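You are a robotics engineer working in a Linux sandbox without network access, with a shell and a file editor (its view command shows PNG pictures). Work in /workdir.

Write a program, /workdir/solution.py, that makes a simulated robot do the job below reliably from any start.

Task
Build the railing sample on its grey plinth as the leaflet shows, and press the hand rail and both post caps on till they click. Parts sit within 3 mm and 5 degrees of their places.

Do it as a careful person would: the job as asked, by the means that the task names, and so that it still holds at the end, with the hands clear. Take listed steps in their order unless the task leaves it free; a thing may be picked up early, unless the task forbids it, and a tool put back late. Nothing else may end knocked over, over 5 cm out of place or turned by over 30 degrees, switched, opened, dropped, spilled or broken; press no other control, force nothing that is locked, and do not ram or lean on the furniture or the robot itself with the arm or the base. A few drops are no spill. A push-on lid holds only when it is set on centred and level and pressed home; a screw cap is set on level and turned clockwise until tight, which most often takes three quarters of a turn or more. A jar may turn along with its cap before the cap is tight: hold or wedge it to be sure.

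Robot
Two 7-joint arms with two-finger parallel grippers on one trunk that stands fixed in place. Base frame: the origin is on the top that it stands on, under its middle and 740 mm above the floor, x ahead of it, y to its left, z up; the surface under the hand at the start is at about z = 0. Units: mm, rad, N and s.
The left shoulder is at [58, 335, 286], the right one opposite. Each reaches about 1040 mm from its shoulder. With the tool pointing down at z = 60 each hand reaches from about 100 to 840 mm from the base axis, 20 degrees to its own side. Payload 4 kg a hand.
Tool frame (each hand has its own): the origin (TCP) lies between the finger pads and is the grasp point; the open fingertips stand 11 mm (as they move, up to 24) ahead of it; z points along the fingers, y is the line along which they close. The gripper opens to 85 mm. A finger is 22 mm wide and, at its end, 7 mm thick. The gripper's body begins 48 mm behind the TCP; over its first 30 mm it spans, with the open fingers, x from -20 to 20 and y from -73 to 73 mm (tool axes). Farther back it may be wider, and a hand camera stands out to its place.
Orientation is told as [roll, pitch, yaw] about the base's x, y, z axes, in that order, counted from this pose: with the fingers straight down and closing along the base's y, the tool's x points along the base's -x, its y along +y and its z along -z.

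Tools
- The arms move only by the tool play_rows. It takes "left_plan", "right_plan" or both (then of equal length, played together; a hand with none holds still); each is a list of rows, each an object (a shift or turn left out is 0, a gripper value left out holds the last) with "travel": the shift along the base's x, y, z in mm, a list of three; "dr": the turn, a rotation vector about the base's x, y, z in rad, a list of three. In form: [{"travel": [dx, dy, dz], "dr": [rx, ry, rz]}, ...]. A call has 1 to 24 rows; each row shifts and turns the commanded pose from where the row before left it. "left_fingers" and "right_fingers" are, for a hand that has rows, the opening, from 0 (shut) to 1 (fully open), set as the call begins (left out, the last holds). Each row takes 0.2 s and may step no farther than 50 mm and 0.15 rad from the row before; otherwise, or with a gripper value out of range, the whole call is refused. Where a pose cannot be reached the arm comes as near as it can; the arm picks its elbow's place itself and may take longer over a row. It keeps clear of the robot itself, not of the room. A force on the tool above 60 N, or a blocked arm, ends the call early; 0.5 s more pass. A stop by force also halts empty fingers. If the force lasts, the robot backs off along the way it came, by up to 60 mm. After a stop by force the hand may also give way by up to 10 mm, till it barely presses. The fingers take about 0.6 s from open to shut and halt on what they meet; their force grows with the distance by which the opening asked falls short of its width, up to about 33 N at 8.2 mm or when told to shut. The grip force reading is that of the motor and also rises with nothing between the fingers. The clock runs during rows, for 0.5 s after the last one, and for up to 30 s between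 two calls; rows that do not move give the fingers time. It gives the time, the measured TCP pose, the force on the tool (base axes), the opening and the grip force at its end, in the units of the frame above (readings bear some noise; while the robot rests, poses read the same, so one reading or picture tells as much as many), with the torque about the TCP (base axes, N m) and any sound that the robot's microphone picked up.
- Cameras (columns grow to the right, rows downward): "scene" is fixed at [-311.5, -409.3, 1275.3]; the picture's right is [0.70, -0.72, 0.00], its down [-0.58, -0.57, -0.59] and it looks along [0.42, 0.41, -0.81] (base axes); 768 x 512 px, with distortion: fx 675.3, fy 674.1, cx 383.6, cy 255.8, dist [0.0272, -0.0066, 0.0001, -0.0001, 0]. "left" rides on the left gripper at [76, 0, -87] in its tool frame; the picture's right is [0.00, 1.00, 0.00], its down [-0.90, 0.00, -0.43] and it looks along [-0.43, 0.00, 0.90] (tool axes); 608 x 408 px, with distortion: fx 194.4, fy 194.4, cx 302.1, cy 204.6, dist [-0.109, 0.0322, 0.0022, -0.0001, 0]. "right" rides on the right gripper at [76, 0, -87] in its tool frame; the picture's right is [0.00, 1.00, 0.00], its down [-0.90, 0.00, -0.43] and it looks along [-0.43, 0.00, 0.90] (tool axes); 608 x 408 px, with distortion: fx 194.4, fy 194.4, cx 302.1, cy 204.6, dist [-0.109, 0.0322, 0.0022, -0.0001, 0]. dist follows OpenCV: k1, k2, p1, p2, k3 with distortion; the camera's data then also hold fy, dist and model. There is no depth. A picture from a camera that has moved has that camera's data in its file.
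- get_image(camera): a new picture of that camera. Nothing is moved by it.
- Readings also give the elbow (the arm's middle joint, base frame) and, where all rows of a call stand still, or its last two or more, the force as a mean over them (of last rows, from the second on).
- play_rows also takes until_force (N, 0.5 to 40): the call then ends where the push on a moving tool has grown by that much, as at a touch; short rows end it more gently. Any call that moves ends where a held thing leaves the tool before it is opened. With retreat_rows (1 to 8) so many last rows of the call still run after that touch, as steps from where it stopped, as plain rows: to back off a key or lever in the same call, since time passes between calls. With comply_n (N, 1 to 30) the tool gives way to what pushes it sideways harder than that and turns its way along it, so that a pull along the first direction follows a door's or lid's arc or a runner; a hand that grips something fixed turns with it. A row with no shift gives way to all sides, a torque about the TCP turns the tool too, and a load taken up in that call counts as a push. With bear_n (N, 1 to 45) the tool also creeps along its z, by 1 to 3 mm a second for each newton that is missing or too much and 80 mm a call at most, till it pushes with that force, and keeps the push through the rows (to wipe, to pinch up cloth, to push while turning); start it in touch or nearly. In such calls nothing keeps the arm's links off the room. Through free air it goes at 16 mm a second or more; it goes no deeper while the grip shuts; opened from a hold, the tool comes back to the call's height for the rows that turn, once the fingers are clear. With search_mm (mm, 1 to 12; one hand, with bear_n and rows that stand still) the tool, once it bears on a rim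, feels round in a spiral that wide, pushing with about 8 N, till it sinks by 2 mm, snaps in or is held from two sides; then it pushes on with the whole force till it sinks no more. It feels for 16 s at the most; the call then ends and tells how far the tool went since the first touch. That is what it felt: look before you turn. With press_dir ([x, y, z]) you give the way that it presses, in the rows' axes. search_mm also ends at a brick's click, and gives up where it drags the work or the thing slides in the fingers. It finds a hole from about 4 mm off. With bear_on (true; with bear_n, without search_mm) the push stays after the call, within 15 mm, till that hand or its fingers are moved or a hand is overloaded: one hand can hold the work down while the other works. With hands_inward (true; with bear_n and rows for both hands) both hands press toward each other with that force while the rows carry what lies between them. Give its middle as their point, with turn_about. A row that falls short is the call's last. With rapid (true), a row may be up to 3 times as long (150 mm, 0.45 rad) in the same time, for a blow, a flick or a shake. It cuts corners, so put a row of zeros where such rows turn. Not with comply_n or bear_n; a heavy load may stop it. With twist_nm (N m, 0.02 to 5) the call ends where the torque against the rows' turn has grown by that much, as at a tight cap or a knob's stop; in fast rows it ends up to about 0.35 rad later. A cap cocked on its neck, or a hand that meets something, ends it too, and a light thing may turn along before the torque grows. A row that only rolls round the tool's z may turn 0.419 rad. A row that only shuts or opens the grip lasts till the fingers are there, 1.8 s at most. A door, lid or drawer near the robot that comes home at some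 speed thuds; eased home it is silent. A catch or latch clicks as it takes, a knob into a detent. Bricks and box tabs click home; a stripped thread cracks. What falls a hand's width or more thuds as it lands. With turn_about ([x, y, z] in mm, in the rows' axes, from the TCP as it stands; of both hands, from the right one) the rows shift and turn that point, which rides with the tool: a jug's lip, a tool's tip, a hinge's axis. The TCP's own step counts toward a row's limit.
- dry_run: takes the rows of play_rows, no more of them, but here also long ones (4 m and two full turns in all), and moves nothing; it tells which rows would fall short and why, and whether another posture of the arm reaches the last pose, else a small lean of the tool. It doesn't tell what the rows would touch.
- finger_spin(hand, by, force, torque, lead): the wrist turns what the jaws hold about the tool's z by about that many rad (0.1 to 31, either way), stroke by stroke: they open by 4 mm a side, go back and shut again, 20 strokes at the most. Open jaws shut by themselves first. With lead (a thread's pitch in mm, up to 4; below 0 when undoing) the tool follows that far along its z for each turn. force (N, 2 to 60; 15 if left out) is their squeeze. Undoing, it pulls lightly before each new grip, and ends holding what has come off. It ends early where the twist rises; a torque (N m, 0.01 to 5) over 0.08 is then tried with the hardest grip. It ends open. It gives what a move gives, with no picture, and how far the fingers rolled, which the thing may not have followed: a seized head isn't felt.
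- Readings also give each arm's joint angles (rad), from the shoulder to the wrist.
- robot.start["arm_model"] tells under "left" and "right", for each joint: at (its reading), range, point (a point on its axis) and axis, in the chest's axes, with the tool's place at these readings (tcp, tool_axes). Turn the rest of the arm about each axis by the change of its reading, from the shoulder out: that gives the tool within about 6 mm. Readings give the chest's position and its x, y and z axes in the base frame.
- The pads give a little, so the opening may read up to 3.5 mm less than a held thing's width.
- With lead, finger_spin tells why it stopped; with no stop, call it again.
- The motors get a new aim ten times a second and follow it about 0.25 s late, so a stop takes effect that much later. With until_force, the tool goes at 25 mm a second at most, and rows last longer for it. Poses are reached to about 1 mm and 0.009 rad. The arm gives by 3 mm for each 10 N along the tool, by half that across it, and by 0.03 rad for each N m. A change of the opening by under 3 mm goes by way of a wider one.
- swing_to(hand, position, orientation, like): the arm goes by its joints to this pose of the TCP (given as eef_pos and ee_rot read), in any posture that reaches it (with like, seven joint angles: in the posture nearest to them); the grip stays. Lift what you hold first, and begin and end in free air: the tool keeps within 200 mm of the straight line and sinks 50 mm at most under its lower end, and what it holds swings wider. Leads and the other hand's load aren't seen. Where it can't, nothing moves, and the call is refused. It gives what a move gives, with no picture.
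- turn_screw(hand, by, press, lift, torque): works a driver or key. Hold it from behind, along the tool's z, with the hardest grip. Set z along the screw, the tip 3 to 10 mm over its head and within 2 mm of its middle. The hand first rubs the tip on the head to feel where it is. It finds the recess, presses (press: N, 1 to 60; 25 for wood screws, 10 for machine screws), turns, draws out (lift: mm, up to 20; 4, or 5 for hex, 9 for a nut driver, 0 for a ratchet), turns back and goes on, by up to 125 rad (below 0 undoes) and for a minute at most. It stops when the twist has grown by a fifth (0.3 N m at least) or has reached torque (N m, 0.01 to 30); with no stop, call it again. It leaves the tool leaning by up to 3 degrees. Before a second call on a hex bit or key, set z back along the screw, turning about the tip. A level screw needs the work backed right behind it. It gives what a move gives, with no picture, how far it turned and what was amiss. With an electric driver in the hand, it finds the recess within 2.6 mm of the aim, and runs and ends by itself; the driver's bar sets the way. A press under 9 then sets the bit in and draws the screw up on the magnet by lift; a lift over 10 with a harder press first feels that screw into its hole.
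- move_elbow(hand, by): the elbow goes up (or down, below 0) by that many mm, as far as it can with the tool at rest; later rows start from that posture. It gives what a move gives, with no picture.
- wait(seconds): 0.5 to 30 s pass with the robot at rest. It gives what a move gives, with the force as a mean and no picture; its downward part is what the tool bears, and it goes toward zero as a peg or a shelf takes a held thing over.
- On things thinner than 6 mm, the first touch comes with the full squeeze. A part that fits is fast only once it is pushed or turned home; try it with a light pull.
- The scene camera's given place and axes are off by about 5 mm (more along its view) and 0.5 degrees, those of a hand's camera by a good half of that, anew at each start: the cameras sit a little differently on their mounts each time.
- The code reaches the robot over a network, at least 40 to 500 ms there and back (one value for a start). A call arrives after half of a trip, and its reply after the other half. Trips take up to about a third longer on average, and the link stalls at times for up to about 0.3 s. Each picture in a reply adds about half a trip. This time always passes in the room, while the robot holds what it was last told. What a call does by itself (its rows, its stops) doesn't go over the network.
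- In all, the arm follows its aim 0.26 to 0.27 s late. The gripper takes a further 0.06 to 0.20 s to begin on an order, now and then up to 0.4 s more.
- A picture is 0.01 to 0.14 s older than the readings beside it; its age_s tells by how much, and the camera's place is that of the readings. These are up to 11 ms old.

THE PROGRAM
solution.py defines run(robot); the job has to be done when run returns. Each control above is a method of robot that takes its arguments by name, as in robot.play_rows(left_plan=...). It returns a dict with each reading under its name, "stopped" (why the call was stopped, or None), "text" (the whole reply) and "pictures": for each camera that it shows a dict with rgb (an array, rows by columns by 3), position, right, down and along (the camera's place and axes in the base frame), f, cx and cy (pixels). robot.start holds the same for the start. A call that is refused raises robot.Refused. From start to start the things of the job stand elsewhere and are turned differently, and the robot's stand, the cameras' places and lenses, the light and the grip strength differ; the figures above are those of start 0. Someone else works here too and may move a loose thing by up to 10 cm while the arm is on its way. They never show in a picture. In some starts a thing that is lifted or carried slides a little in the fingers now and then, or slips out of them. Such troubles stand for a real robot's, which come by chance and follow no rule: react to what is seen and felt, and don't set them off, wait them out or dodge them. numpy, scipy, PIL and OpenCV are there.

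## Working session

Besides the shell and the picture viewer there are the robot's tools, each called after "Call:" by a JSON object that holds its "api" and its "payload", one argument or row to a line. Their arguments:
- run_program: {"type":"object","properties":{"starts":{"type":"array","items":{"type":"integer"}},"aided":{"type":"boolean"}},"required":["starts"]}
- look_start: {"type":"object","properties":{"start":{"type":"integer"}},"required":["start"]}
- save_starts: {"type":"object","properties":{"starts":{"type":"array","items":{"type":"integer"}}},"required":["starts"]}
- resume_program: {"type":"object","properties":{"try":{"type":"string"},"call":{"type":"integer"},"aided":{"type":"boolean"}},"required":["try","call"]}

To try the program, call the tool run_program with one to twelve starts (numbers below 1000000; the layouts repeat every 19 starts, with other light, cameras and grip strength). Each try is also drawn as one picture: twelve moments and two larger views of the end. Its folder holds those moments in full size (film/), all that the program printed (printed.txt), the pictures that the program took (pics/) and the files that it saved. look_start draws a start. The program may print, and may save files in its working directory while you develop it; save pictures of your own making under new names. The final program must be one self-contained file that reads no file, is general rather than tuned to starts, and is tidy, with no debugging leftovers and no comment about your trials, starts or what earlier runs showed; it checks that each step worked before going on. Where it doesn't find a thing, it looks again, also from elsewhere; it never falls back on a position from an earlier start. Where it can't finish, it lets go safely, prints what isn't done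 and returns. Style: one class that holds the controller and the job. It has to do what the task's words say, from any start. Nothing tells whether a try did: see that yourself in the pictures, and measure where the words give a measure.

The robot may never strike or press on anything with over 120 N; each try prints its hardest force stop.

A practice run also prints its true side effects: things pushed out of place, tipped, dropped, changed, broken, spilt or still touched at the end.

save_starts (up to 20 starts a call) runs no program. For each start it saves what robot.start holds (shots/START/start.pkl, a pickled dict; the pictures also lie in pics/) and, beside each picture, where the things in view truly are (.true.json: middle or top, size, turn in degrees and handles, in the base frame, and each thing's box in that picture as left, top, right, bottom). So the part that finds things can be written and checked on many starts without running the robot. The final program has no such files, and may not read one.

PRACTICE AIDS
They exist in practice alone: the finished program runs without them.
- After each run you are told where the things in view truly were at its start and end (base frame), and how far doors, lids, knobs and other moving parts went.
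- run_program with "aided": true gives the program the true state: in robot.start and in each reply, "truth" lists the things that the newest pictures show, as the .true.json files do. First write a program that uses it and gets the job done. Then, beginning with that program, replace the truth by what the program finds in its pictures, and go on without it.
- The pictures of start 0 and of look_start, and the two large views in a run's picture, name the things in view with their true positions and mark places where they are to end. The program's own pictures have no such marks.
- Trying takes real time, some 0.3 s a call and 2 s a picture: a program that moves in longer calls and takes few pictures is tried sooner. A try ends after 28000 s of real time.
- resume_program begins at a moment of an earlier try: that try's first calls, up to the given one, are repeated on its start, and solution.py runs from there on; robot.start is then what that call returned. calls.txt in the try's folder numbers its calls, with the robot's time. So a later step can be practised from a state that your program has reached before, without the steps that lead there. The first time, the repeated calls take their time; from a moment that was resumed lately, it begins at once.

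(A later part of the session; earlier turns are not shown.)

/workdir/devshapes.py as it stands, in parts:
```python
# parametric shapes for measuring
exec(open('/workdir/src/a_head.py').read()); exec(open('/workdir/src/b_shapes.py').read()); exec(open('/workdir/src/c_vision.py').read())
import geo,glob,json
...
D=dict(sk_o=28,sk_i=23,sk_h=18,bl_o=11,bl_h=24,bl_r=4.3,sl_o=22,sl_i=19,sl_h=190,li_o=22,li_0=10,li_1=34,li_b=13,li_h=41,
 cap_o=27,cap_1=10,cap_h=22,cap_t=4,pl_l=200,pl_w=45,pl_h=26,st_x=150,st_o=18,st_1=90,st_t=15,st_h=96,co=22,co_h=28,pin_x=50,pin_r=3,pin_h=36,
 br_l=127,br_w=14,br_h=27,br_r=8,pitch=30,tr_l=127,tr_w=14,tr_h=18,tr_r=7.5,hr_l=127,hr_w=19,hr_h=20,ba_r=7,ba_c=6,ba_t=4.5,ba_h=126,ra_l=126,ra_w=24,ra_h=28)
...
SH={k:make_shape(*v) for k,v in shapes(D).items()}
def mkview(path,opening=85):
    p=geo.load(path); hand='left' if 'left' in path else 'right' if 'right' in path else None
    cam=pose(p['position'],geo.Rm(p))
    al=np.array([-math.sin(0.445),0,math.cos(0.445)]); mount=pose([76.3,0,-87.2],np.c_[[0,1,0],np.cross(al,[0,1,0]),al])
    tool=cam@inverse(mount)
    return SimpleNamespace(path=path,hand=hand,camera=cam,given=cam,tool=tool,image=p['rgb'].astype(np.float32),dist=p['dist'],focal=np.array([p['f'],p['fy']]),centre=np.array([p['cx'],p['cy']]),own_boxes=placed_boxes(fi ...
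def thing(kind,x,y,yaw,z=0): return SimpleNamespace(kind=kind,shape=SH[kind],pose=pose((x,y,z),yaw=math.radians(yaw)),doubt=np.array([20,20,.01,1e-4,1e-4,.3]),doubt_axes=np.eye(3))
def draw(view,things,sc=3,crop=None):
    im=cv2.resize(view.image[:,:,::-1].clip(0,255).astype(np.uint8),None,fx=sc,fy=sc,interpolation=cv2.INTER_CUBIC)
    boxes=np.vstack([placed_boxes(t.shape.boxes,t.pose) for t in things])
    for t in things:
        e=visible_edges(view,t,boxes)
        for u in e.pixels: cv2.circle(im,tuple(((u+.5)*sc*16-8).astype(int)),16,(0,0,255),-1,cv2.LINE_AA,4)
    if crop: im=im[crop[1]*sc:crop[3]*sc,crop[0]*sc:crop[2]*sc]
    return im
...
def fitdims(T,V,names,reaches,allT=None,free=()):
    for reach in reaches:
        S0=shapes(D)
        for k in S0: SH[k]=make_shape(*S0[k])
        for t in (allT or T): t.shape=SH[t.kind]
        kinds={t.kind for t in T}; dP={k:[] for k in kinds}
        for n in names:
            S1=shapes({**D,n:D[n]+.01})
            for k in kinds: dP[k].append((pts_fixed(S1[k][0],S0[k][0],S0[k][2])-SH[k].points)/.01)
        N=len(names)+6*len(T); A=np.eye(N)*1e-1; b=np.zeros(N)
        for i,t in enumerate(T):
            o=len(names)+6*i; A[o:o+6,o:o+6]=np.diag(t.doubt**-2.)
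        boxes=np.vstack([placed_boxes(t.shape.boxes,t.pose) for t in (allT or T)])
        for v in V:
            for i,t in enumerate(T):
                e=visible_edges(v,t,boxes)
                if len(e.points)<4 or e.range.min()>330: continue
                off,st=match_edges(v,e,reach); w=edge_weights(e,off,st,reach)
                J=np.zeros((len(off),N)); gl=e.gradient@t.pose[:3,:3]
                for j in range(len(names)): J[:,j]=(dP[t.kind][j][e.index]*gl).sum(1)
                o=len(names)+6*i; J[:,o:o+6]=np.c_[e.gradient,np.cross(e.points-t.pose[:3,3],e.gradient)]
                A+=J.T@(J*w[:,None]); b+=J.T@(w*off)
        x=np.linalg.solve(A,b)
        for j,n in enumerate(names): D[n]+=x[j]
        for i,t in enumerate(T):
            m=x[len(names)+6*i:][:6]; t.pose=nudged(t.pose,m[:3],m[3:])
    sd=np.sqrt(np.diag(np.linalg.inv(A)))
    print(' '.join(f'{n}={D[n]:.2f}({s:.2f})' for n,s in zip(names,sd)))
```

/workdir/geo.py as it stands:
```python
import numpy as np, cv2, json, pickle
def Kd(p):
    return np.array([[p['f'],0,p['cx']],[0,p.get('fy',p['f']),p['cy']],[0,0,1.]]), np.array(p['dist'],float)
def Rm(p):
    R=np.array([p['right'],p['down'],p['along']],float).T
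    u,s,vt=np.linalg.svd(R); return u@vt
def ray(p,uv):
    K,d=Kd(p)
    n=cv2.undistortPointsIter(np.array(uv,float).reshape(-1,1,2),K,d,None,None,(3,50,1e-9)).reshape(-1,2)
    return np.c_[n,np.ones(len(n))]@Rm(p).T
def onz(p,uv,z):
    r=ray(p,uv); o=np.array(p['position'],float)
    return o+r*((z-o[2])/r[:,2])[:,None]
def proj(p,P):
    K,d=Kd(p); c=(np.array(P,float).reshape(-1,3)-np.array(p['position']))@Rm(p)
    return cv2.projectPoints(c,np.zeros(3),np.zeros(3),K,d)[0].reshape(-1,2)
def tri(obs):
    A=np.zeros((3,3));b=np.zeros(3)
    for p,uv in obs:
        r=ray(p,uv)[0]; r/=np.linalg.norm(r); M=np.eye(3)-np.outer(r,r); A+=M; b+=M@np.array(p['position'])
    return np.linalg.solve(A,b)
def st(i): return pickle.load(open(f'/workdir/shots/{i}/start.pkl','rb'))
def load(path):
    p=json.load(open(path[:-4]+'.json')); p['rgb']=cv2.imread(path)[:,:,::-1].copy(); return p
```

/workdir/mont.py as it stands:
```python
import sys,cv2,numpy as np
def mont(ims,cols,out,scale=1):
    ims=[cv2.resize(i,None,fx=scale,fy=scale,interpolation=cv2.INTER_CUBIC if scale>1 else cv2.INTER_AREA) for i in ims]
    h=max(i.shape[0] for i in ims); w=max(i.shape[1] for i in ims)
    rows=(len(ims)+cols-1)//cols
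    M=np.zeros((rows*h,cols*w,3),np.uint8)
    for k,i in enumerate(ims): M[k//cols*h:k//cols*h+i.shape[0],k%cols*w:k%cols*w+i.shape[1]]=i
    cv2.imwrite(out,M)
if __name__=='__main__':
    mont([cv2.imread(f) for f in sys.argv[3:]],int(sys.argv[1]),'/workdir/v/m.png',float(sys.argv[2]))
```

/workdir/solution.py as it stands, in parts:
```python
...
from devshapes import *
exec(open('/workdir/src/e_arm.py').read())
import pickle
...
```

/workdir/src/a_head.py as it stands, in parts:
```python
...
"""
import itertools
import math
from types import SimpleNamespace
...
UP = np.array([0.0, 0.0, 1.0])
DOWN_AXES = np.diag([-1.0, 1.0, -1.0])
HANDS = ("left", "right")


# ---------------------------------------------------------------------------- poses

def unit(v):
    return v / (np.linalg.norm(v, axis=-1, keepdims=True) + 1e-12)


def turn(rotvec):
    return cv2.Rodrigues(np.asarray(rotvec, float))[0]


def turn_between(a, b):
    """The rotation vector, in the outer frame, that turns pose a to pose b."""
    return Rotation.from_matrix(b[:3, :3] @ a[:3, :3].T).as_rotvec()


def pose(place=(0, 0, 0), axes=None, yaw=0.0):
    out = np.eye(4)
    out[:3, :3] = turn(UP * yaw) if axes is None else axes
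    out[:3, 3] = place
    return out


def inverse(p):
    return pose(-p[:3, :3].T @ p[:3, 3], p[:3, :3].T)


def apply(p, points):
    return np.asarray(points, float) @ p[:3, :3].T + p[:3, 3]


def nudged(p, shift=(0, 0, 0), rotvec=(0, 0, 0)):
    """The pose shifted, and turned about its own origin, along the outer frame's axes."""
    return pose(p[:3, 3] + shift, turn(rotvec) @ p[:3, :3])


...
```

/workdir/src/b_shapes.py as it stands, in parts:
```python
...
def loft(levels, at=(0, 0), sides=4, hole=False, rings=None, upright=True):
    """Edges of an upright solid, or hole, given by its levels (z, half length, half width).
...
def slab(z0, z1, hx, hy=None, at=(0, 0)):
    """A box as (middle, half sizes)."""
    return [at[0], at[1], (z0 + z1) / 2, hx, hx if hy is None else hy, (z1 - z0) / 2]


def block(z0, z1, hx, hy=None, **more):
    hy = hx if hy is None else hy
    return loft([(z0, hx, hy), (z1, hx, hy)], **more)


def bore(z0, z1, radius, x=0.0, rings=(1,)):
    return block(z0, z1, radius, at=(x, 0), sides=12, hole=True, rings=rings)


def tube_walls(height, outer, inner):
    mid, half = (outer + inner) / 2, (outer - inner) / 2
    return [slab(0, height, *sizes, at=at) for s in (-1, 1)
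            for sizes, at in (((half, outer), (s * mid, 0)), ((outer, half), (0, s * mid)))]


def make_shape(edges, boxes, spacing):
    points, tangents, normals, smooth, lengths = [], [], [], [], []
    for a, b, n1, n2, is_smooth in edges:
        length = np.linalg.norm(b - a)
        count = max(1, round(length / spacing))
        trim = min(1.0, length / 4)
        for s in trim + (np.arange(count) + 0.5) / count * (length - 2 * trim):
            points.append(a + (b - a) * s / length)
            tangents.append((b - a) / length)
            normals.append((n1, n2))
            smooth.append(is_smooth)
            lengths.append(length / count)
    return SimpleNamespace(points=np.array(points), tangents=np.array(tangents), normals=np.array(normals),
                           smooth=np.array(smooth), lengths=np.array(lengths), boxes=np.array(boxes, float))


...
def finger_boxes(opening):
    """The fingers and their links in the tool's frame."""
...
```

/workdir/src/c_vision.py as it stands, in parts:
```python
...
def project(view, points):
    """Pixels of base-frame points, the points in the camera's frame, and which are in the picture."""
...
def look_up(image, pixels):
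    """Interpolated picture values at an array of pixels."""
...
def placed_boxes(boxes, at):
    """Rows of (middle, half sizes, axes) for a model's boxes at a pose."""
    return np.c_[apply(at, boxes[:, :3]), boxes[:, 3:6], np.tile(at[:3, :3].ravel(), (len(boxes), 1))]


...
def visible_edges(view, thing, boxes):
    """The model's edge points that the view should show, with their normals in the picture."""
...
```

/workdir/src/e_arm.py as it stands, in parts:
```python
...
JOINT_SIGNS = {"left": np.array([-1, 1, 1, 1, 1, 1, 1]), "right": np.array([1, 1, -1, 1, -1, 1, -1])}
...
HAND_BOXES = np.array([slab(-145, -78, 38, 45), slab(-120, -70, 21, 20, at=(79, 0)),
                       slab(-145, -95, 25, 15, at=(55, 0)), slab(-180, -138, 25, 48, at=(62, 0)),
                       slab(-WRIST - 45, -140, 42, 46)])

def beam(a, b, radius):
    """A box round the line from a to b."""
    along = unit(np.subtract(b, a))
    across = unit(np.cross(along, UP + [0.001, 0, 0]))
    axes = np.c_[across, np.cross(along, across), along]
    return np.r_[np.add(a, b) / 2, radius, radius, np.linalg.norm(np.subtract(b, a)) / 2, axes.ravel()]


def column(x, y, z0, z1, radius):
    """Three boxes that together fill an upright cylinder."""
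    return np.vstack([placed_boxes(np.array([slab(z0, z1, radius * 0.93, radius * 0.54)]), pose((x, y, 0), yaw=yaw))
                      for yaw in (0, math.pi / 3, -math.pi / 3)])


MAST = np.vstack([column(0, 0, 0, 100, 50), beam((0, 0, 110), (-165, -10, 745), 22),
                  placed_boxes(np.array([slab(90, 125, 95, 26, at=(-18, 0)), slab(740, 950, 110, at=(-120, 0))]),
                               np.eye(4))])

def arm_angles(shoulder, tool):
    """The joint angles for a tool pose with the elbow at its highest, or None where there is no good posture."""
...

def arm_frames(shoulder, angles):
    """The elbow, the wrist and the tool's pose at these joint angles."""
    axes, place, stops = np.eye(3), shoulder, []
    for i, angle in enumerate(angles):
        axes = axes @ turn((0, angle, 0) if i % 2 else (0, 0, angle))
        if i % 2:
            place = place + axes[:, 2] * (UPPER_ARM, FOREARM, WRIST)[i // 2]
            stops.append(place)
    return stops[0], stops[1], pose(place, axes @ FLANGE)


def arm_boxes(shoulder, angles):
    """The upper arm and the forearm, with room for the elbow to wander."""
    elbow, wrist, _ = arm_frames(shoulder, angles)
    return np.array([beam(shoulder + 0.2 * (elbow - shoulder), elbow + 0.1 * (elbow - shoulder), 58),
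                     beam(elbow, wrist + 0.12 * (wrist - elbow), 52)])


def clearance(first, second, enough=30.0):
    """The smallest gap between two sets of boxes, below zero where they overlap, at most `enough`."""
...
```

View /workdir/v/m.png

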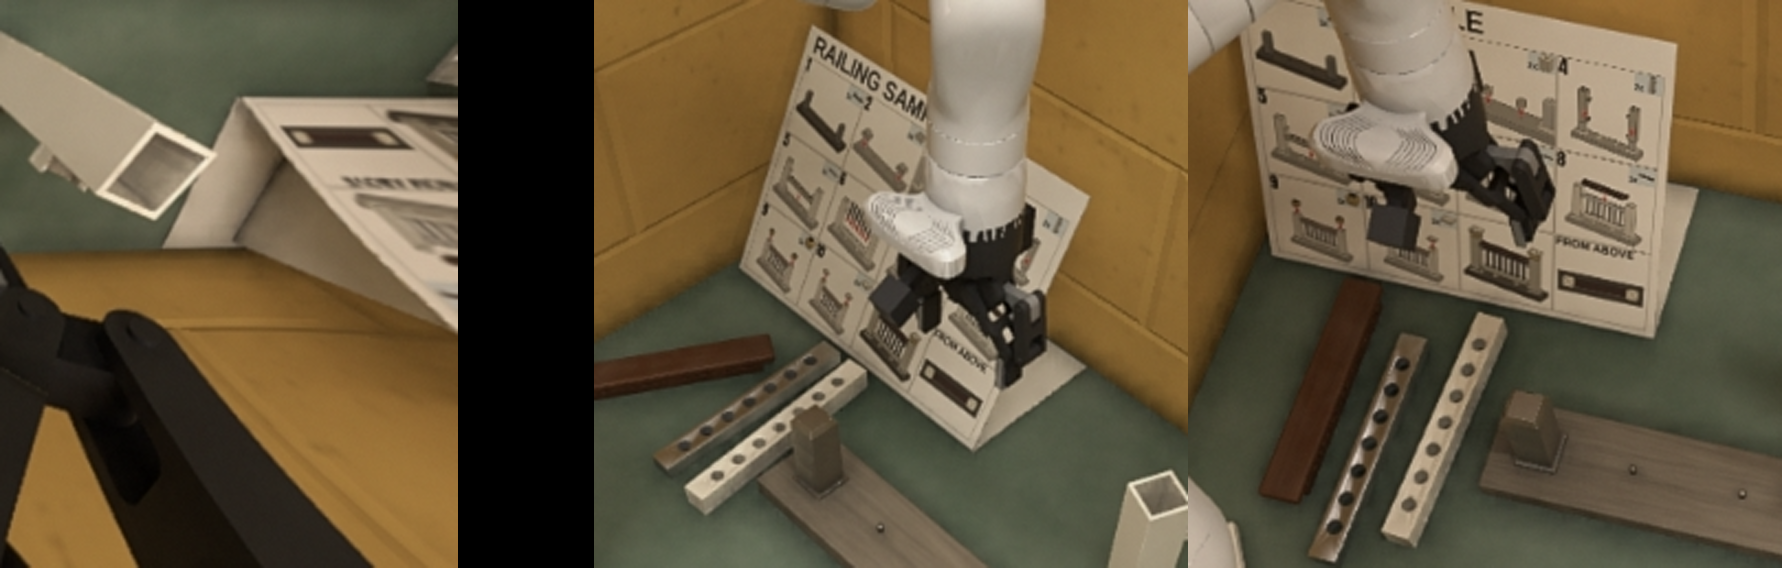

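```bash
cd /workdir && cat > t2.py <<'E'
from devshapes import *
import pickle
s=geo.st(3); print(json.dumps(s['arm_model']['left'])[:700]); print(s['chest position'])
print({k:(v if k!='rgb' else v.shape) for k,v in s['pictures']['left'].items()})
for i in (0,6,16): print([geo.st(i)['arm_model'][h]['joints'][j]['point'] if 'joints' in geo.st(i)['arm_model'][h] else None for h in HANDS for j in (0,1)])
m=pickle.load(open('m1.pkl','rb')); print(type(m), len(m)); print(m[0] if not isinstance(m,dict) else m.keys())
E
python t2.py; cat m4.py; python -c "
import pickle;D,P=pickle.load(open('/workdir/m4.pkl','rb'))[:2];print({k:round(float(v),1) for k,v in D.items()})"
```

```text
{"at": [0.1028, 0.39043, -0.58853, 1.4844, 0.21921, 1.33273, 2.43334], "range": [[-3.05433, 3.05433], [-2.19911, 2.19911], [-3.05433, 3.05433], [0.03491, 2.53073], [-3.05433, 3.05433], [-2.04204, 2.04204], [-3.05433, 3.05433]], "point": [[60.0, 330.0, -128.3], [60.6, 335.3, 0.0], [140.9, 333.5, 194.6], [216.7, 320.3, 390.5], [366.8, 183.6, 342.7], [444.8, 116.5, 317.7], [444.8, 116.4, 150.3]], "axis": [[0.0, 0.0, -1.0], [0.1026, 0.9947, 0.0], [0.3786, -0.0391, 0.9247], [0.596, 0.7747, -0.2113], [0.7381, -0.6322, -0.2357], [0.6505, 0.7595, 0.0001], [0.0002, 0.0, -1.0]], "slides": [false, false, false, false, false, false, false], "tcp": [444.8, 116.4, 8.2], "tool_axes": [[-1.0, 0.0, -0.0002],
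[0.0, 0.1, 285.7]
{'position': array([368.3, 116.4, 381.2]), 'right': array([-0.,  1.,  0.]), 'down': array([0.9 , 0.  , 0.43]), 'along': array([ 0.43,  0.  , -0.9 ]), 'f': 194.4, 'cx': 302.1, 'cy': 204.6, 'fy': 194.4, 'dist': array([-0.11,  0.03,  0.  , -0.  ,  0.  ]), 'model': 'radial', 'age_s': 0.038, 'rgb': (408, 608, 3)}
[None, None, None, None]
[None, None, None, None]
[None, None, None, None]
<class 'tuple'> 2
{'left': array([[ 1.  ,  0.  ,  0.  , -0.82],
       [-0.  ,  1.  , -0.  ,  1.8 ],
       [-0.  ,  0.  ,  1.  , -0.69],
       [ 0.  ,  0.  ,  0.  ,  1.  ]]), 'right': array([[ 1.  ,  0.01, -0.  ,  3.19],
       [-0.01,  1.  ,  0.01, -0.88],
       [ 0.  , -0.01,  1.  , -2.45],
       [ 0.  ,  0.  ,  0.  ,  1.  ]])}
from devshapes import *
from mont import mont
import pickle
mounts,_=pickle.load(open('m1.pkl','rb')); D2,P=pickle.load(open('m2.pkl','rb')); D.update(D2)
V=[mkview(f) for f in sorted(glob.glob('runs/003_start3/pics/*.png'))+sorted(glob.glob('runs/006_start3/pics/*.png'))[3:] if 'scene' not in f]
for v in V: v.camera=v.camera@mounts[v.hand]
D.update(pl_h=25,co_h=28,pin_r=3.4,ra_h=30,ra_w=25,ba_c=3,hr_h=19,pl_w=50,pl_l=200)
for k,s in shapes(D).items(): SH[k]=make_shape(*s)
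T=[]
for k,p in P: t=thing(k,0,0,0); t.pose=p; T.append(t)
T.append(thing('hand',362,528,-31))
by=lambda *k:[t for t in T if t.kind in k]
refine(by('hand'),V,reaches=(20,15,10,8,6,4))
R=(5,4,3,3,2,2,2)
fitdims(by('plinth'),V,['pl_l','pl_w','pl_h','st_x','st_o','st_1','st_t','st_h','co','co0','co_h','pin_x','pin_r','pin_h','pin_t'],R,T)
fitdims(by('cap'),V,['cap_o','cap_1','cap_h','cap_t'],R[3:],T)
fitdims(by('light'),V,['li_o','li_0','li_1','li_b','li_h','li_p'],R[2:],T)
fitdims(by('sleeve'),V,['sl_o','sl_i','sl_h','b0','b1','b2','b3','b4','b5','bx','by','bi'],(7,6)+R,T)
fitdims(by('hand'),V,['hr_l','hr_w','hr_h','hr_0','hr_ll','hr_lw'],(6,6)+R,T)
fitdims(by('baluster','rack'),V,['ba_r','ba_c','ba_t','ba_h','ra_l','ra_w','ra_h'],R[1:],T)
g=lambda k:[v for v in V if '006_start3/pics/'+k in v.path][0]
mont([draw(g('070'),T,4,(200,0,330,110)),draw(g('074'),T,4,(240,10,370,120)),draw(g('043'),T,4,(130,90,260,200)),draw(g('017'),T,4,(280,40,410,150)),draw(g('022'),T,4,(250,110,380,220)),draw(g('060'),T,4,(240,140,370,250))],3,'v/m.png')
pickle.dump((D,[(t.kind,t.pose) for t in T]),open('m4.pkl','wb'))
{'sk_o': 27.9, 'sk_i': 22.8, 'sk_h': 18.1, 'bl_o': 11.0, 'bl_h': 23.9, 'bl_r': 4.3, 'sl_o': 21.8, 'sl_i': 18.1, 'sl_h': 190.1, 'li_o': 21.7, 'li_0': 13.2, 'li_1': 33.6, 'li_b': 12.3, 'li_h': 40.1, 'cap_o': 26.9, 'cap_1': 13.5, 'cap_h': 25.5, 'cap_t': 4.2, 'pl_l': 199.1, 'pl_w': 49.1, 'pl_h': 26.5, 'st_x': 150.0, 'st_o': 17.3, 'st_1': 119.4, 'st_t': 13.6, 'st_h': 125.0, 'co': 20.6, 'co_h': 28.1, 'pin_x': 54.9, 'pin_r': 3.5, 'pin_h': 36.6, 'br_l': 127.4, 'br_w': 14.1, 'br_h': 26.7, 'br_r': 7.7, 'pitch': 30.8, 'tr_l': 127.2, 'tr_w': 14.0, 'tr_h': 18.0, 'tr_r': 7.8, 'hr_l': 125.8, 'hr_w': 21.5, 'hr_h': 21.2, 'ba_r': 6.8, 'ba_c': 3.1, 'ba_t': 4.8, 'ba_h': 126.4, 'ra_l': 128.2, 'ra_w':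 25.6, 'ra_h': 30.0, 'b0': 16.1, 'b1': 19.0, 'b2': 35.6, 'b3': 135.8, 'b4': 140.1, 'b5': 150.5, 'bx': 36.0, 'by': 17.9, 'bi': 16.5, 'li_p': 17.2, 'hr_0': 10.8, 'co0': 20.9, 'pin_t': 1.8, 'hr_ll': 112.0, 'hr_lw': 17.8}
```

```bash
cd /workdir && cat > t3.py <<'E'
import devshapes
from devshapes import *
from mont import mont
import pickle
for i in range(19):
    s=geo.st(i); print(i,[s['arm_model'][h]['point'][0] for h in HANDS],s['chest position'],end=';')
print()
mounts,_=pickle.load(open('m1.pkl','rb'))
V=[mkview(f) for f in sorted(glob.glob('runs/003_start3/pics/*.png'))+sorted(glob.glob('runs/006_start3/pics/*.png'))[3:] if 'scene' not in f]
for v in V: v.camera=v.camera@mounts[v.hand]
old=devshapes.shapes
D.update(lw=222,ll=158)
def shapes(D):
    S=old(D); S['leaf']=(block(-2,0,D['ll'],D['lw'],rings=(1,),upright=False),[slab(-5,-1,D['ll'],D['lw'])],10); return S
devshapes.shapes=shapes
SH['leaf']=make_shape(*shapes(D)['leaf'])
t=thing('leaf',0,0,0); t.pose=pose((533+76,405,139),turn((0,-1.068,0))); t.doubt=np.array([20,20,20,.1,.1,.1])
for k in range(3):
    fitdims([t],V,['lw','ll'],(12,10,8,6,4,3,2))
print(t.pose, Rotation.from_matrix(t.pose[:3,:3]).as_rotvec()); print(apply(t.pose,[[a*D['ll'],b*D['lw'],0] for a in(-1,1) for b in(-1,1)]))
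k=sorted(V,key=lambda v:-len(visible_edges(v,t,np.zeros((0,15))).points))[:4]
mont([draw(v,[t],1) for v in k],2,'v/m.png')
E
sed -i 's/ or e.range.min()>330/ or e.range.min()>500/' devshapes.py; python t3.py
```

```text
0 [[60.0, 330.0, -128.3], [60.0, -330.0, -128.3]] [-0.1, 0.0, 285.7];1 [[60.0, 330.0, -128.3], [60.0, -330.0, -128.3]] [0.1, 0.0, 285.8];2 [[60.0, 330.0, -128.3], [60.0, -330.0, -128.3]] [0.1, -0.1, 285.9];3 [[60.0, 330.0, -128.3], [60.0, -330.0, -128.3]] [0.0, 0.1, 285.7];4 [[60.0, 330.0, -128.3], [60.0, -330.0, -128.3]] [0.0, 0.1, 285.7];5 [[60.0, 330.0, -128.3], [60.0, -330.0, -128.3]] [0.0, 0.1, 285.8];6 [[60.0, 330.0, -128.3], [60.0, -330.0, -128.3]] [0.1, 0.1, 285.9];7 [[60.0, 330.0, -128.3], [60.0, -330.0, -128.3]] [-0.2, 0.0, 285.9];8 [[60.0, 330.0, -128.3], [60.0, -330.0, -128.3]] [0.1, 0.0, 285.9];9 [[60.0, 330.0, -128.3], [60.0, -330.0, -128.3]] [-0.1, -0.1, 285.9];10 [[60.0, 330.0, -128.3], [60.0, -330.0, -128.3]] [0.0, -0.0, 285.9];11 [[60.0, 330.0, -128.3], [60.0, -330.0, -128.3]] [-0.2, -0.0, 285.8];12 [[60.0, 330.0, -128.3], [60.0, -330.0, -128.3]] [0.0, -0.0, 285.8];13 [[60.0, 330.0, -128.3], [60.0, -330.0, -128.3]] [-0.1, 0.0, 285.9];14 [[60.0, 330.0, -128.3], [60.0, -330.0, -128.3]] [0.0, 0.1, 285.8];15 [[60.0, 330.0, -128.3], [60.0, -330.0, -128.3]] [-0.1, -0.0, 285.9];16 [[60.0, 330.0, -128.3], [60.0, -330.0, -128.3]] [-0.1, 0.1, 286.0];17 [[60.0, 330.0, -128.3], [60.0, -330.0, -128.3]] [-0.1, 0.1, 285.9];18 [[60.0, 330.0, -128.3], [60.0, -330.0, -128.3]] [0.1, 0.1, 285.8];
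lw=216.82(0.91) ll=153.28(0.21)
lw=210.26(0.50) ll=150.39(0.16)
lw=210.60(0.52) ll=150.30(0.16)
[[  0.5   -0.    -0.86 623.01]
 [  0.     1.    -0.   410.26]
 [  0.86  -0.     0.5  135.59]
 [  0.     0.     0.     1.  ]] [-0.   -1.04  0.  ]
[[547.52 199.62   5.68]
 [547.42 620.82   5.62]
 [698.59 199.69 265.55]
 [698.49 620.89 265.49]]
```

View /workdir/v/m.png

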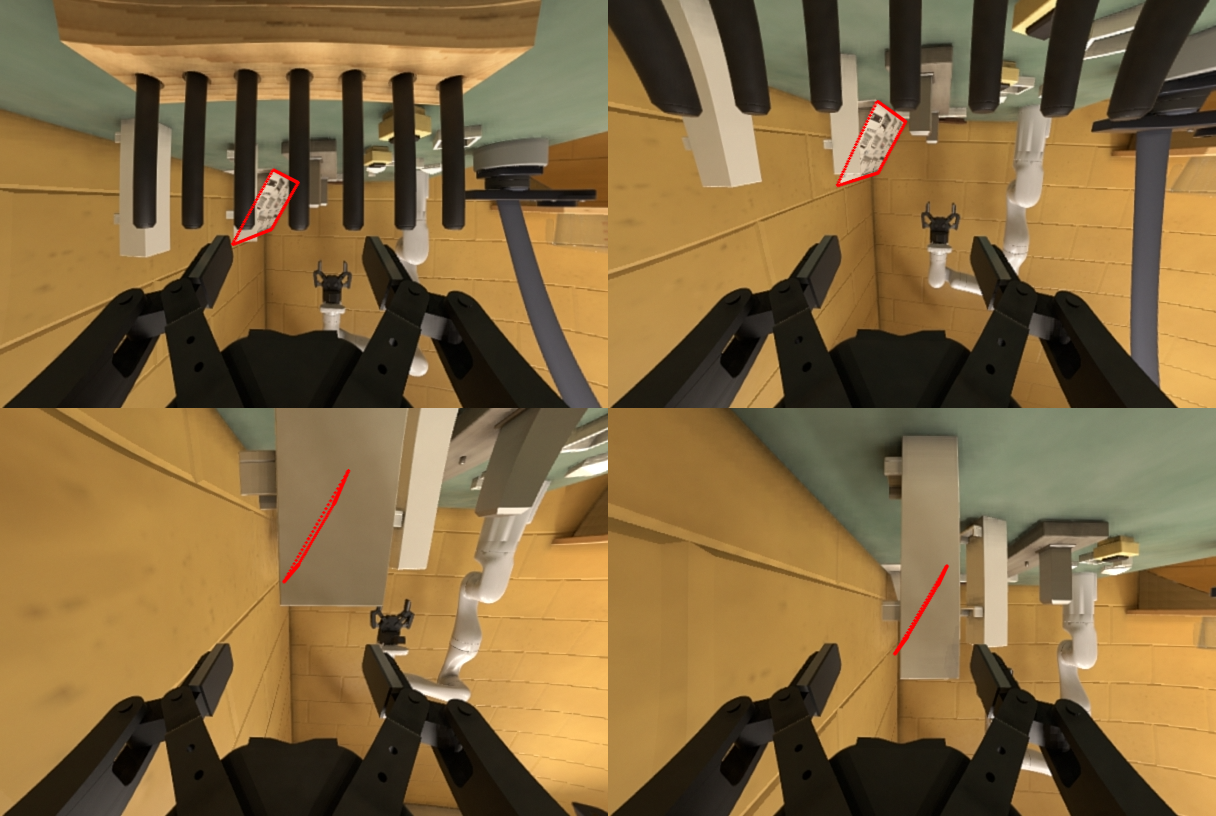

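```bash
cd /workdir && cp -r src src_old && sed -i "s#/workdir/src/#/workdir/src_old/#g" devshapes.py && python - <<'E'
import re
p='src/b_shapes.py'; s=open(p).read()
s=s.replace('''    """A box as (middle, half sizes)."""
    return [at[0], at[1], (z0 + z1) / 2, hx, hx if hy is None else hy, (z1 - z0) / 2]
''','''    """A box as a row of middle, half sizes and axes."""
    return [at[0], at[1], (z0 + z1) / 2, hx, hx if hy is None else hy, (z1 - z0) / 2, 1, 0, 0, 0, 1, 0, 0, 0, 1]


def placed(boxes, at):
    boxes = np.asarray(boxes, float)
    return np.c_[apply(at, boxes[:, :3]), boxes[:, 3:6], (at[:3, :3] @ boxes[:, 6:].reshape(-1, 3, 3)).reshape(-1, 9)]
''')
s=s.replace('def make_shape(edges, boxes, spacing):','def make_shape(edges, boxes, spacing, turns):\n    """Points along the edges, the boxes that fill the part, and how many turns about z leave it alike."""')
s=s.replace('''lengths=np.array(lengths), boxes=np.array(boxes, float))
''','''lengths=np.array(lengths), boxes=np.array(boxes, float),
                           turns=turns)


def plinth_shape():
    edges, boxes = block(0, PLINTH_TOP, 199.4, 49.4), [slab(0, PLINTH_TOP, 199.4, 49.4)]
    for side in (-1, 1):
        post, pin = (side * POST_X, 0), (side * PIN_X, 0)
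        edges += loft([(POST_FOOT, 17.3, 17.3), (119.4, 17.3, 17.3), (STUB_TOP, 13.6, 13.6)], at=post)
        edges += block(PLINTH_TOP, POST_FOOT, 20.8, at=post, upright=False)
        edges += loft([(PLINTH_TOP, 3.5, 3.5), (PIN_TOP - 2, 3.5, 3.5), (PIN_TOP, 1.9, 1.9)], at=pin, sides=12)
        boxes += [slab(PLINTH_TOP, 119.4, 17.3, at=post), slab(119.4, STUB_TOP, 13.6, at=post),
                  slab(PLINTH_TOP, PIN_TOP, 2.4, at=pin)]
    return make_shape(edges, boxes, 6, 2)


def sleeve_shape():
    edges = block(0, SLEEVE_TOP, 21.9) + block(0, SLEEVE_TOP, 18.15, hole=True, rings=(1,))
    boxes = tube_walls(SLEEVE_TOP, 21.9, 18.15)
    for shelf in (LOWER_SHELF, UPPER_SHELF):
        edges += block(shelf - 4, shelf + 12, 7, 18, at=(29, 0), rings=(0,))
        boxes += [slab(shelf - 4, shelf, 7, 18, at=(29, 0))]
        boxes += [slab(shelf, shelf + 12, 7, 1.2, at=(29, side * 16.8)) for side in (-1, 1)]
    return make_shape(edges, boxes, 5, 1)


def rail_shape(height):
    holes = [edge for k in range(-3, 4) for edge in bore(0, height, 7.7, k * HOLE_PITCH)]
    return make_shape(block(0, height, 127, 14) + holes, [slab(0, height, 127, 14)], 6, 2)


def part_shapes():
    card = pose((0, 0, 135), turn((0, -math.pi / 3, 0)))
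    card_edges = [(apply(card, a), apply(card, b), card[:3, :3] @ n1, card[:3, :3] @ n2, False)
                  for a, b, n1, n2, _ in block(-2, 0, 150, 210, rings=(1,), upright=False)]
    return {
        "plinth": plinth_shape(),
        "leaflet": make_shape(card_edges, placed([slab(-160, 0, 150, 210)], card), 12, 1),
        "rack": make_shape(block(0, 30, 128.2, 25.6), [slab(0, 30, 128.2, 25.6)], 6, 2),
        "sleeve": sleeve_shape(),
        "bottom rail": rail_shape(27),
        "top rail": rail_shape(18),
        "hand rail": make_shape(block(14, 21.2, 126, 21.5) + block(0, 14, 112, 17.5, rings=(0,)),
                                [slab(14, 21.2, 126, 21.5), slab(0, 14, 112, 17.5)], 6, 2),
        "light": make_shape(block(0, 13.2, 17.2, rings=(0,)) + block(13.2, 33.6, 21.8) + block(33.6, 40.5, 12.3),
                            [slab(0, 13.2, 17.2), slab(13.2, 33.6, 21.8), slab(33.6, 40.5, 12.3)], 4, 4),
        "cap": make_shape(loft([(0, 26.9, 26.9), (13.5, 26.9, 26.9), (25.5, 4.2, 4.2)]),
                          [slab(0, 13.5, 26.9), slab(13.5, 19.5, 15), slab(19.5, 25.5, 4.2)], 4, 4),
        "skirt": make_shape(block(0, 18, 27.9) + block(0, 18, 22.9, hole=True), tube_walls(18, 27.9, 22.9), 4, 4),
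        "block": make_shape(block(0, 24, 11) + bore(0, 24, 4.3, rings=(0, 1)), [slab(0, 24, 11)], 3, 4),
        "baluster": make_shape(loft([(0, 4.8, 4.8), (3, 6.9, 6.9), (123, 6.9, 6.9), (126, 4.8, 4.8)], sides=16),
                               [slab(0, 124, 6.4, 2.6), slab(0, 124, 2.6, 6.4), slab(0, 126, 4.8)], 6, 1),
    }


SHAPES = part_shapes()
''')
open(p,'w').write(s)
p='src/c_vision.py'; s=open(p).read()
s=re.sub(r'def placed_boxes.*?\n\n\n','',s,flags=re.S,count=1).replace('placed_boxes','placed')
open(p,'w').write(s)
p='src/e_arm.py'; s=open(p).read()
s=s.replace('placed_boxes(np.array([slab(z0, z1, radius * 0.93, radius * 0.54)]), pose((x, y, 0), yaw=yaw))','placed([slab(z0, z1, radius * 0.93, radius * 0.54)], pose((x, y, 0), yaw=yaw))')
s=s.replace('''                  placed_boxes(np.array([slab(90, 125, 95, 26, at=(-18, 0)), slab(740, 950, 110, at=(-120, 0))]),
                               np.eye(4))])''','''                  slab(90, 125, 95, 26, at=(-18, 0)), slab(740, 950, 110, at=(-120, 0))])''')
open(p,'w').write(s)
p='src/a_head.py'; s=open(p).read()
s=s.replace('import itertools\n','import heapq\nimport itertools\n')
s=s.replace('''HANDS = ("left", "right")
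''','''HANDS = ("left", "right")
OPEN = 85.0
MARGIN = 15.0  # the gap that a moving hand keeps to everything else

# The kit's measures: heights over the table for the plinth, over its own foot for a sleeve.
PLINTH_TOP, POST_FOOT, PIN_TOP, STUB_TOP = 27.0, 29.0, 37.5, 125.0
LOWER_SHELF, UPPER_SHELF, SLEEVE_TOP = 20.0, 136.0, 190.0
POST_X, PIN_X, HOLE_PITCH, RACK_PITCH = 150.0, 55.0, 30.8, 36.0
''')
open(p,'w').write(s)
E
cat > src/f_motion.py <<'E'


class RailingBuilder:
    """Drives the two arms, keeps track of the parts and builds the railing."""

    def __init__(self, robot):
        self.robot = robot
        self.state = dict(robot.start)
        chest = np.array(robot.start["chest position"])
        self.shoulder = {hand: np.r_[robot.start["arm_model"][hand]["point"][0][:2], 0] + chest for hand in HANDS}
        self.base = {hand: np.vstack([column(*self.shoulder[hand][:2], 0, 200, 50),
                                      column(*self.shoulder[hand][:2], 200, 340, 60)]) for hand in HANDS}
        self.opening = dict.fromkeys(HANDS, OPEN)
        self.parked = dict.fromkeys(HANDS, False)
        self.things, self.held, self.in_hand = [], None, None
        pictures = robot.start["pictures"]
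        self.white = {name: table_colour(picture["rgb"]) for name, picture in pictures.items()}
        self.mounts = {hand: np.eye(4) for hand in HANDS}
        self.camera_seat = inverse(self.tool("left")) @ camera_pose(pictures["left"])
        self.views = [self.view_of(name, picture) for name, picture in pictures.items()]
        self.far_x, self.far_y = table_limits(self.views)
        self.room = np.array([slab(-100, 0, 2000), slab(0, 1500, 50, 2000, at=(self.far_x + 80, 0)),
                              slab(0, 1500, 2000, 50, at=(0, self.far_y + 50))])
        self.clutter = np.array([slab(0, 290, 2000)])

    # ------------------------------------------------------------------------ readings and plain moves

    def call(self, control, **arguments):
        reply = getattr(self.robot, control)(**arguments)
        self.state.update(reply)
        return reply

    def tool(self, hand):
        axes = Rotation.from_euler("xyz", self.state[hand + "_ee_rot"]).as_matrix() @ DOWN_AXES
        return pose(self.state[hand + "_eef_pos"], axes)

    def angles(self, hand):
        return np.array(self.state[hand + "_joint angles"]) * JOINT_SIGNS[hand]

    def slide(self, hand, goal, step=25.0, **guard):
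        """Move the tool on a straight line; tell why it stopped early, if it did."""
        here = self.tool(hand)
        shift, spin = goal[:3, 3] - here[:3, 3], turn_between(here, goal)
        count = min(24, int(max(np.linalg.norm(shift) / step, np.linalg.norm(spin) / 0.06)) + 1)
        rows = [{"travel": (shift / count).tolist(), "dr": (spin / count).tolist()}] * count
        self.parked[hand] = False
        return self.call("play_rows", **{hand + "_plan": rows}, **guard)["stopped"]

    def swing(self, hand, angles):
        tool = arm_frames(self.shoulder[hand], angles)[2]
        self.parked[hand] = False
        return self.call("swing_to", hand=hand, position=tool[:3, 3].tolist(),
                         orientation=Rotation.from_matrix(tool[:3, :3] @ DOWN_AXES).as_euler("xyz").tolist(),
                         like=(angles * JOINT_SIGNS[hand]).tolist())["stopped"]

    # ------------------------------------------------------------------------ keeping clear

    def robot_boxes(self, hand):
        return np.vstack([self.base[hand], arm_boxes(self.shoulder[hand], self.angles(hand)),
                          placed(hand_boxes(self.opening[hand]), self.tool(hand))])

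    def obstacles(self, hand, but=(), other_arm=True):
        """All that stands round this arm, less the held part and the things given."""
        other = HANDS[hand == "left"]
        things = [t for t in self.things if not any(t is skipped for skipped in (self.held, *but))]
        return np.vstack([self.room, self.clutter, MAST, self.robot_boxes(other) if other_arm else self.base[other]]
                         + [placed(t.shape.boxes, t.pose) for t in things])

    def carried(self, hand):
        """The boxes of the hand and of what it holds, in the tool's frame."""
        boxes = hand_boxes(self.opening[hand])
        return boxes if self.held is None else np.vstack([boxes, placed(self.held.shape.boxes, self.in_hand)])

    def gap(self, hand, postures, carried, obstacles):
        """The smallest gap of hand, load and arm to the obstacles over these postures."""
        shoulder = self.shoulder[hand]
        hands = np.vstack([placed(carried, arm_frames(shoulder, angles)[2]) for angles in postures])
        arms = np.vstack([arm_boxes(shoulder, angles) for angles in postures])
        return min(clearance(hands, np.vstack([obstacles, self.base[hand]])), clearance(arms, obstacles) + MARGIN)

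    def swing_gap(self, hand, start, end, carried, obstacles):
        """The gap along a swing; none at all if the tool would stray farther than a swing allows."""
        change = np.abs(end - start) @ [600, 650, 350, 450, 300, 310, 130]
        postures = np.linspace(start, end, int(change / 35) + 3)
        track = np.array([arm_frames(self.shoulder[hand], angles)[2][:3, 3] for angles in postures])
        stray = np.linalg.norm(track - np.linspace(track[0], track[-1], len(track)), axis=1).max()
        if stray > 170 or track[:, 2].min() < min(track[0, 2], track[-1, 2]) - 40:
            return -math.inf
        return self.gap(hand, postures, carried, obstacles)

    def route(self, hand, goal):
        """The quickest free chain of swings to these joint angles, by way of raised and upright poses."""
        start, shoulder = self.angles(hand), self.shoulder[hand]
        carried, obstacles = self.carried(hand), self.obstacles(hand)
        ends = [min(MARGIN, self.gap(hand, [angles], carried, obstacles) - 2) for angles in (start, goal)]
        stops = [nudged(arm_frames(shoulder, angles)[2], UP * rise) for angles in (start, goal)
                 for rise in (60, 130, 210, 300)]
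        nodes = [start, goal] + [arm_angles(shoulder, tool) for tool in stops]
        for share, radius, height in itertools.product((0, 0.33, 0.67, 1), (240, 400, 540), (280, 400)):
            between = start + share * (goal - start)
            for roll in {between[6], start[6], goal[6]}:
                nodes.append(upright_angles(shoulder, between[0], radius, height, roll))
        nodes = [node for node in nodes if node is not None]
        queue, before = [(0.0, 0.0, 0, 0)], {}
        while queue and 1 not in before:
            _, spent, node, last = heapq.heappop(queue)
            needed = min(ends[0] if last == 0 else MARGIN, ends[1] if node == 1 else MARGIN)
            if node in before or (node and self.swing_gap(hand, nodes[last], nodes[node], carried, obstacles) < needed):
                continue
            before[node] = last
            for onward, angles in enumerate(nodes):
                cost = spent + np.abs(angles - nodes[node]).max() + 0.1 * np.abs(angles - nodes[node]).sum() + 0.5
                heapq.heappush(queue, (cost + np.abs(goal - angles).max() + 0.5 * (onward != 1), cost, onward, node))
        if 1 not in before:
            raise RuntimeError(f"the {hand} arm finds no free way")
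        chain = [1]
        while before[chain[-1]]:
            chain.append(before[chain[-1]])
        return [nodes[node] for node in reversed(chain)]

    def travel(self, hand, goal):
        """Bring the arm to these joint angles through free air."""
        for angles in self.route(hand, goal):
            stopped = self.swing(hand, angles)
            if stopped:
                raise RuntimeError(f"the {hand} arm was stopped: {stopped}")

    def park(self, hand):
        """Raise the arm out to its own side, as far round as the wall allows."""
        if self.parked[hand]:
            return
        side = 1 if hand == "left" else -1
        obstacles = self.obstacles(hand, other_arm=False)
        for heading, radius in itertools.product(np.arange(1.3, -0.7, -0.1), (320, 230)):
            angles = upright_angles(self.shoulder[hand], side * heading, radius, 400, self.angles(hand)[6])
            if self.gap(hand, [angles], self.carried(hand), obstacles) > 1.5 * MARGIN:
                self.travel(hand, angles)
                break
        self.parked[hand] = True
E
cat > src/g_seeing.py <<'E'

    # ------------------------------------------------------------------------ looking

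    def view_of(self, name, picture):
        """A picture with its colours scaled so that the table reads 100 in each, and all about its camera."""
        given = camera_pose(picture)
        arms = [self.robot_boxes(hand) for hand in HANDS if hand != name]
        if name in HANDS:
            arms += [self.base[name], placed(finger_boxes(self.state[name + "_width"]), self.tool(name))]
        return SimpleNamespace(hand=name, camera=given @ self.mounts.get(name, np.eye(4)),
                               image=(picture["rgb"] * (100 / self.white[name])).astype(np.float32),
                               dist=picture["dist"], focal=np.array([picture["f"], picture["fy"]]),
                               centre=np.array([picture["cx"], picture["cy"]]), own_boxes=np.vstack(arms + [MAST]))

    def snap(self, camera):
        return self.view_of(camera, self.call("get_image", camera=camera)["pictures"][camera])

    def overlook(self, hand, spot, roll, height):
        """A free posture with the hand upright and its camera about over the spot."""
        shoulder, options = self.shoulder[hand], []
        for yaw, dx, dy in itertools.product(np.arange(12) * math.pi / 6, (0, -50, 50), (0, -50, 50, -100, 100)):
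            tool = pose((spot[0] + dx, spot[1] + dy, height), turn(UP * yaw) @ DOWN_AXES)
            tool[:2, 3] -= (tool[:3, :3] @ self.camera_seat[:3, 3])[:2]
            angles = arm_angles(shoulder, tool)
            if angles is not None:
                options.append((math.hypot(dx, dy) + 50 * abs(angles[6] - roll), angles))
        carried, obstacles = self.carried(hand), self.obstacles(hand)
        for _, angles in sorted(options, key=lambda option: option[0]):
            if self.gap(hand, [angles], carried, obstacles) > MARGIN:
                return angles
        return None

    def sweep(self, middle, columns, height):
        """Take pictures from above, along two lines across the table round y = middle."""
        left_end = min(middle + 480, self.far_y - 130)
        lines = np.arange(left_end, left_end - 1000, -230)
        views = []
        for hand in HANDS:
            mine = [y for y in lines if (y > -60) == (hand == "left")]
            if mine:
                self.park(HANDS[hand == "left"])
            mine = mine if hand == "right" else mine[::-1]
            for x, roll, ys in zip(columns, (1.3, -1.3), (mine, mine[::-1])):
                for y in ys:
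                    angles = self.overlook(hand, (x, y), roll if hand == "left" else -roll, height)
                    if angles is not None:
                        self.travel(hand, angles)
                        views.append(self.snap(hand))
        return views
E
python - <<'E'
p='/workdir/src/e_arm.py'; s=open(p).read()
s=s.replace('''def arm_frames(''','''def upright_angles(shoulder, heading, radius, height, roll):
    """The joint angles with the fingers straight down at this bearing, distance and height."""
    place = (shoulder[0] + radius * math.cos(heading), shoulder[1] + radius * math.sin(heading), height)
    return arm_angles(shoulder, pose(place, turn(UP * (heading + math.pi - np.clip(roll, -2.8, 2.8))) @ DOWN_AXES))


def arm_frames(''')
s=s.replace('''def beam(''','''def hand_boxes(opening):
    return np.vstack([HAND_BOXES, finger_boxes(opening)])


def beam(''')
open(p,'w').write(s)
E
cat > src/d_find.py <<'E'


# ---------------------------------------------------------------------------- finding things on the table

def camera_pose(picture):
    left, _, right = np.linalg.svd(np.c_[picture["right"], picture["down"], picture["along"]])
    return pose(picture["position"], left @ right)


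def table_colour(rgb):
    """The table is the greenest thing in any picture of the work."""
    colours = cv2.blur(rgb, (5, 5))[::3, ::3].reshape(-1, 3).astype(float)
    greenness = colours[:, 1] / (colours[:, 0] + 0.3 * colours[:, 2] + 20)
    return np.median(colours[greenness > np.percentile(greenness, 85)], axis=0)


def is_table(colours):
    red, green, blue = np.moveaxis(colours, -1, 0) + 1
    return (green > 38) & (np.abs(red / green - 1.02) < 0.13) & (np.abs(blue / green - 0.97) < 0.2)


def table_limits(views):
    """How far the table goes ahead and to the left, where the walls stand."""
    grid = np.mgrid[0:1500:5, -600:1500:5, 0:1].reshape(3, -1).T.astype(float)
    green = []
    for view in views:
        pixels, local, inside = project(view, grid)
        mask = cv2.erode(is_table(cv2.blur(view.image, (3, 3))).astype(np.float32), np.ones((3, 3)))
        sharp = np.linalg.norm(local, axis=1) < 4 * view.focal[0]
        green.append(grid[inside & sharp & (look_up(mask, pixels) > 0.5)])
    return np.percentile(np.vstack(green)[:, :2], 99.8, axis=0)
E
cat > build.py <<'E'
import sys,glob
parts=sorted(glob.glob('/workdir/src/*.py'))
s=''.join(open(p).read() for p in parts)
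open('/workdir/core.py','w').write(s)
if len(sys.argv)>1: s+='\n\n'+open(sys.argv[1]).read()
open('/workdir/solution.py','w').write(s)
E
cat > x_survey.py <<'E'
import pickle,time
def run(robot):
    b=RailingBuilder(robot)
    print('limits',b.far_x,b.far_y)
    for h in HANDS:
        t=b.tool(h); b.slide(h,nudged(t,UP*max(1,330-t[2,3])))
    mid=(b.tool('left')[1,3]+b.tool('right')[1,3])/2
    try: V=b.sweep(b.far_y-500,(200,470),330)
    except (RuntimeError,robot.Refused) as e: print('ERR',e); V=[]
    V=b.views+V
    for v in V: v.image=v.image.astype(np.float16)
    pickle.dump((V,b.far_x,b.far_y),open('views.pkl','wb'))
    print(len(V),b.state['clock'],time.process_time())
E
python build.py x_survey.py && cat > t4.py <<'E'
from core import *
import geo,time
np.set_printoptions(precision=2,suppress=True,linewidth=200)
class Fake:
    class Refused(Exception): pass
    def __init__(s,i): s.start=geo.st(i); s.n=0; s.t=0
for i in range(19):
    r=Fake(i); t0=time.time(); b=RailingBuilder(r)
    def setq(h,q):
        t=arm_frames(b.shoulder[h],q)[2]; r.n+=1; r.t+=max(2.5,np.abs(q-b.angles(h)).max()/0.33)
        b.state.update({h+'_joint angles':q*JOINT_SIGNS[h],h+'_eef_pos':t[:3,3],h+'_ee_rot':Rotation.from_matrix(t[:3,:3]@DOWN_AXES).as_euler('xyz')}); b.parked[h]=False
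    b.swing=setq; b.snap=lambda h:(h[0],(b.tool(h)@b.camera_seat)[:2,3].round().tolist())
    for h in HANDS:
        t=b.tool(h); q=arm_angles(b.shoulder[h],nudged(t,UP*max(1,330-t[2,3])))
        if q is None: print('none',h,b.angles(h)); q=b.angles(h)
        setq(h,q)
    try: V=b.sweep(b.far_y-500,(200,470),330)
    except RuntimeError as e: V=str(e)
    print(i,b.far_x,b.far_y,b.white['left'],r.n,round(r.t),round(time.time()-t0,1),V if i in(0,6,16) or isinstance(V,str) else len(V))
print(upright_angles(b.shoulder['left'],0.3,300,300,1.0))
E
python t4.py
```

```text
0 1210.0 930.0 [ 99. 103.  83.] 16 69 2.1 [('l', [200.0, 110.0]), ('l', [200.0, 340.0]), ('l', [200.0, 570.0]), ('l', [200.0, 800.0]), ('l', [470.0, 800.0]), ('l', [470.0, 570.0]), ('l', [470.0, 340.0]), ('l', [470.0, 110.0]), ('r', [200.0, -120.0]), ('r', [470.0, -120.0])]
1 745.0 770.0 [88. 94. 79.] 15 60 1.8 10
2 935.0 720.0 [101. 116.  94.] 14 61 0.9 10
none right [-0.52  0.59  1.19  1.55 -0.56  1.37 -2.42]
3 1174.7300000000178 1295.0 [112. 120.  95.] 11 37 0.7 8
none left [ 0.83  0.62 -1.43  1.7   0.63  1.38  2.43]
4 837.8199999999924 680.0 [ 94. 104.  87.] 17 65 2.5 10
5 1160.0 590.0 [ 93. 101.  82.] 15 63 1.4 10
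6 1235.0 1070.0 [103. 116. 102.] 14 52 1.4 [('l', [200.0, 20.0]), ('l', [200.0, 250.0]), ('l', [200.0, 480.0]), ('l', [200.0, 710.0]), ('l', [200.0, 940.0]), ('l', [470.0, 890.0]), ('l', [470.0, 710.0]), ('l', [470.0, 480.0]), ('l', [470.0, 250.0]), ('l', [470.0, 20.0])]
none right [-0.74  0.56  1.39  1.53 -0.56  1.51 -2.48]
7 965.0 485.0 [89. 94. 74.] 2 5 1.2 the right arm finds no free way
none left [ 0.57  0.31 -0.86  1.57  0.24  1.37  2.82]
8 740.0 685.0 [102. 112.  91.] 18 64 2.6 10
none left [ 1.    0.45 -1.47  1.54  0.45  1.55  2.68]
9 1005.0 865.0 [ 96. 106.  90.] 18 65 3.5 10
none left [ 0.71  0.53 -1.38  1.43  0.52  1.59  2.52]
10 780.0 920.0 [142. 145. 115.] 16 62 1.3 10
none right [ 0.66  0.47 -1.11  1.61  0.43  1.32  2.63]
11 1445.0 705.0 [117. 128. 107.] 14 68 0.8 10
12 695.0 830.0 [ 92. 102.  86.] 17 69 2.8 10
13 695.0 1030.0 [ 97. 109.  88.] 14 52 1.8 10
none left [-0.56  0.48  1.07  1.46 -0.42  1.45 -2.63]
14 990.0 1115.0 [ 95. 100.  76.] 14 51 1.5 10
15 1475.0 675.0 [ 95. 104.  85.] 16 63 1.8 10
16 950.0 562.4299999999857 [123. 135. 111.] 15 64 2.0 [('l', [200.0, -28.0]), ('l', [200.0, 202.0]), ('l', [200.0, 432.0]), ('l', [470.0, 432.0]), ('l', [470.0, 202.0]), ('l', [470.0, -28.0]), ('r', [200.0, -258.0]), ('r', [200.0, -488.0]), ('r', [470.0, -488.0]), ('r', [470.0, -258.0])]
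17 745.0 975.0 [123. 132. 104.] 15 70 1.3 10
none right [-0.73  0.72  1.48  1.65 -0.72  1.45 -2.31]
18 1190.0 610.0 [111. 120.  98.] 2 5 1.2 the right arm finds no free way
[0.3  0.   0.   1.88 0.   1.26 1.  ]
```

```bash
cd /workdir && cat > t5.py <<'E'
from core import *
import geo
from mont import mont
ims=[]
for i in (0,3,11,15):
  for c in ('scene','left'):
    p=geo.st(i)['pictures'][c]; w=table_colour(p['rgb']); im=(p['rgb']*(100/w)).astype(np.float32); im=cv2.blur(im,(3,3))
    r,g,b=np.moveaxis(im,-1,0)+1
    o=np.stack([np.clip((b/g-.5)*255,0,255),is_table(im)*255,np.clip((r/g-.8)*255/.6,0,255)],-1).astype(np.uint8)
    o=cv2.applyColorMap(np.clip((r/g-.8)*255/.6,0,255).astype(np.uint8),cv2.COLORMAP_JET); m=is_table(im)
    ims.append(cv2.resize(o,(456,306))); ims.append(cv2.resize(np.where(m[...,None],0,im[...,::-1]*1.2+30).clip(0,255).astype(np.uint8),(456,306)))
mont(ims,4,'v/m.png')
E
python t5.py
```

```text
(no output)
```

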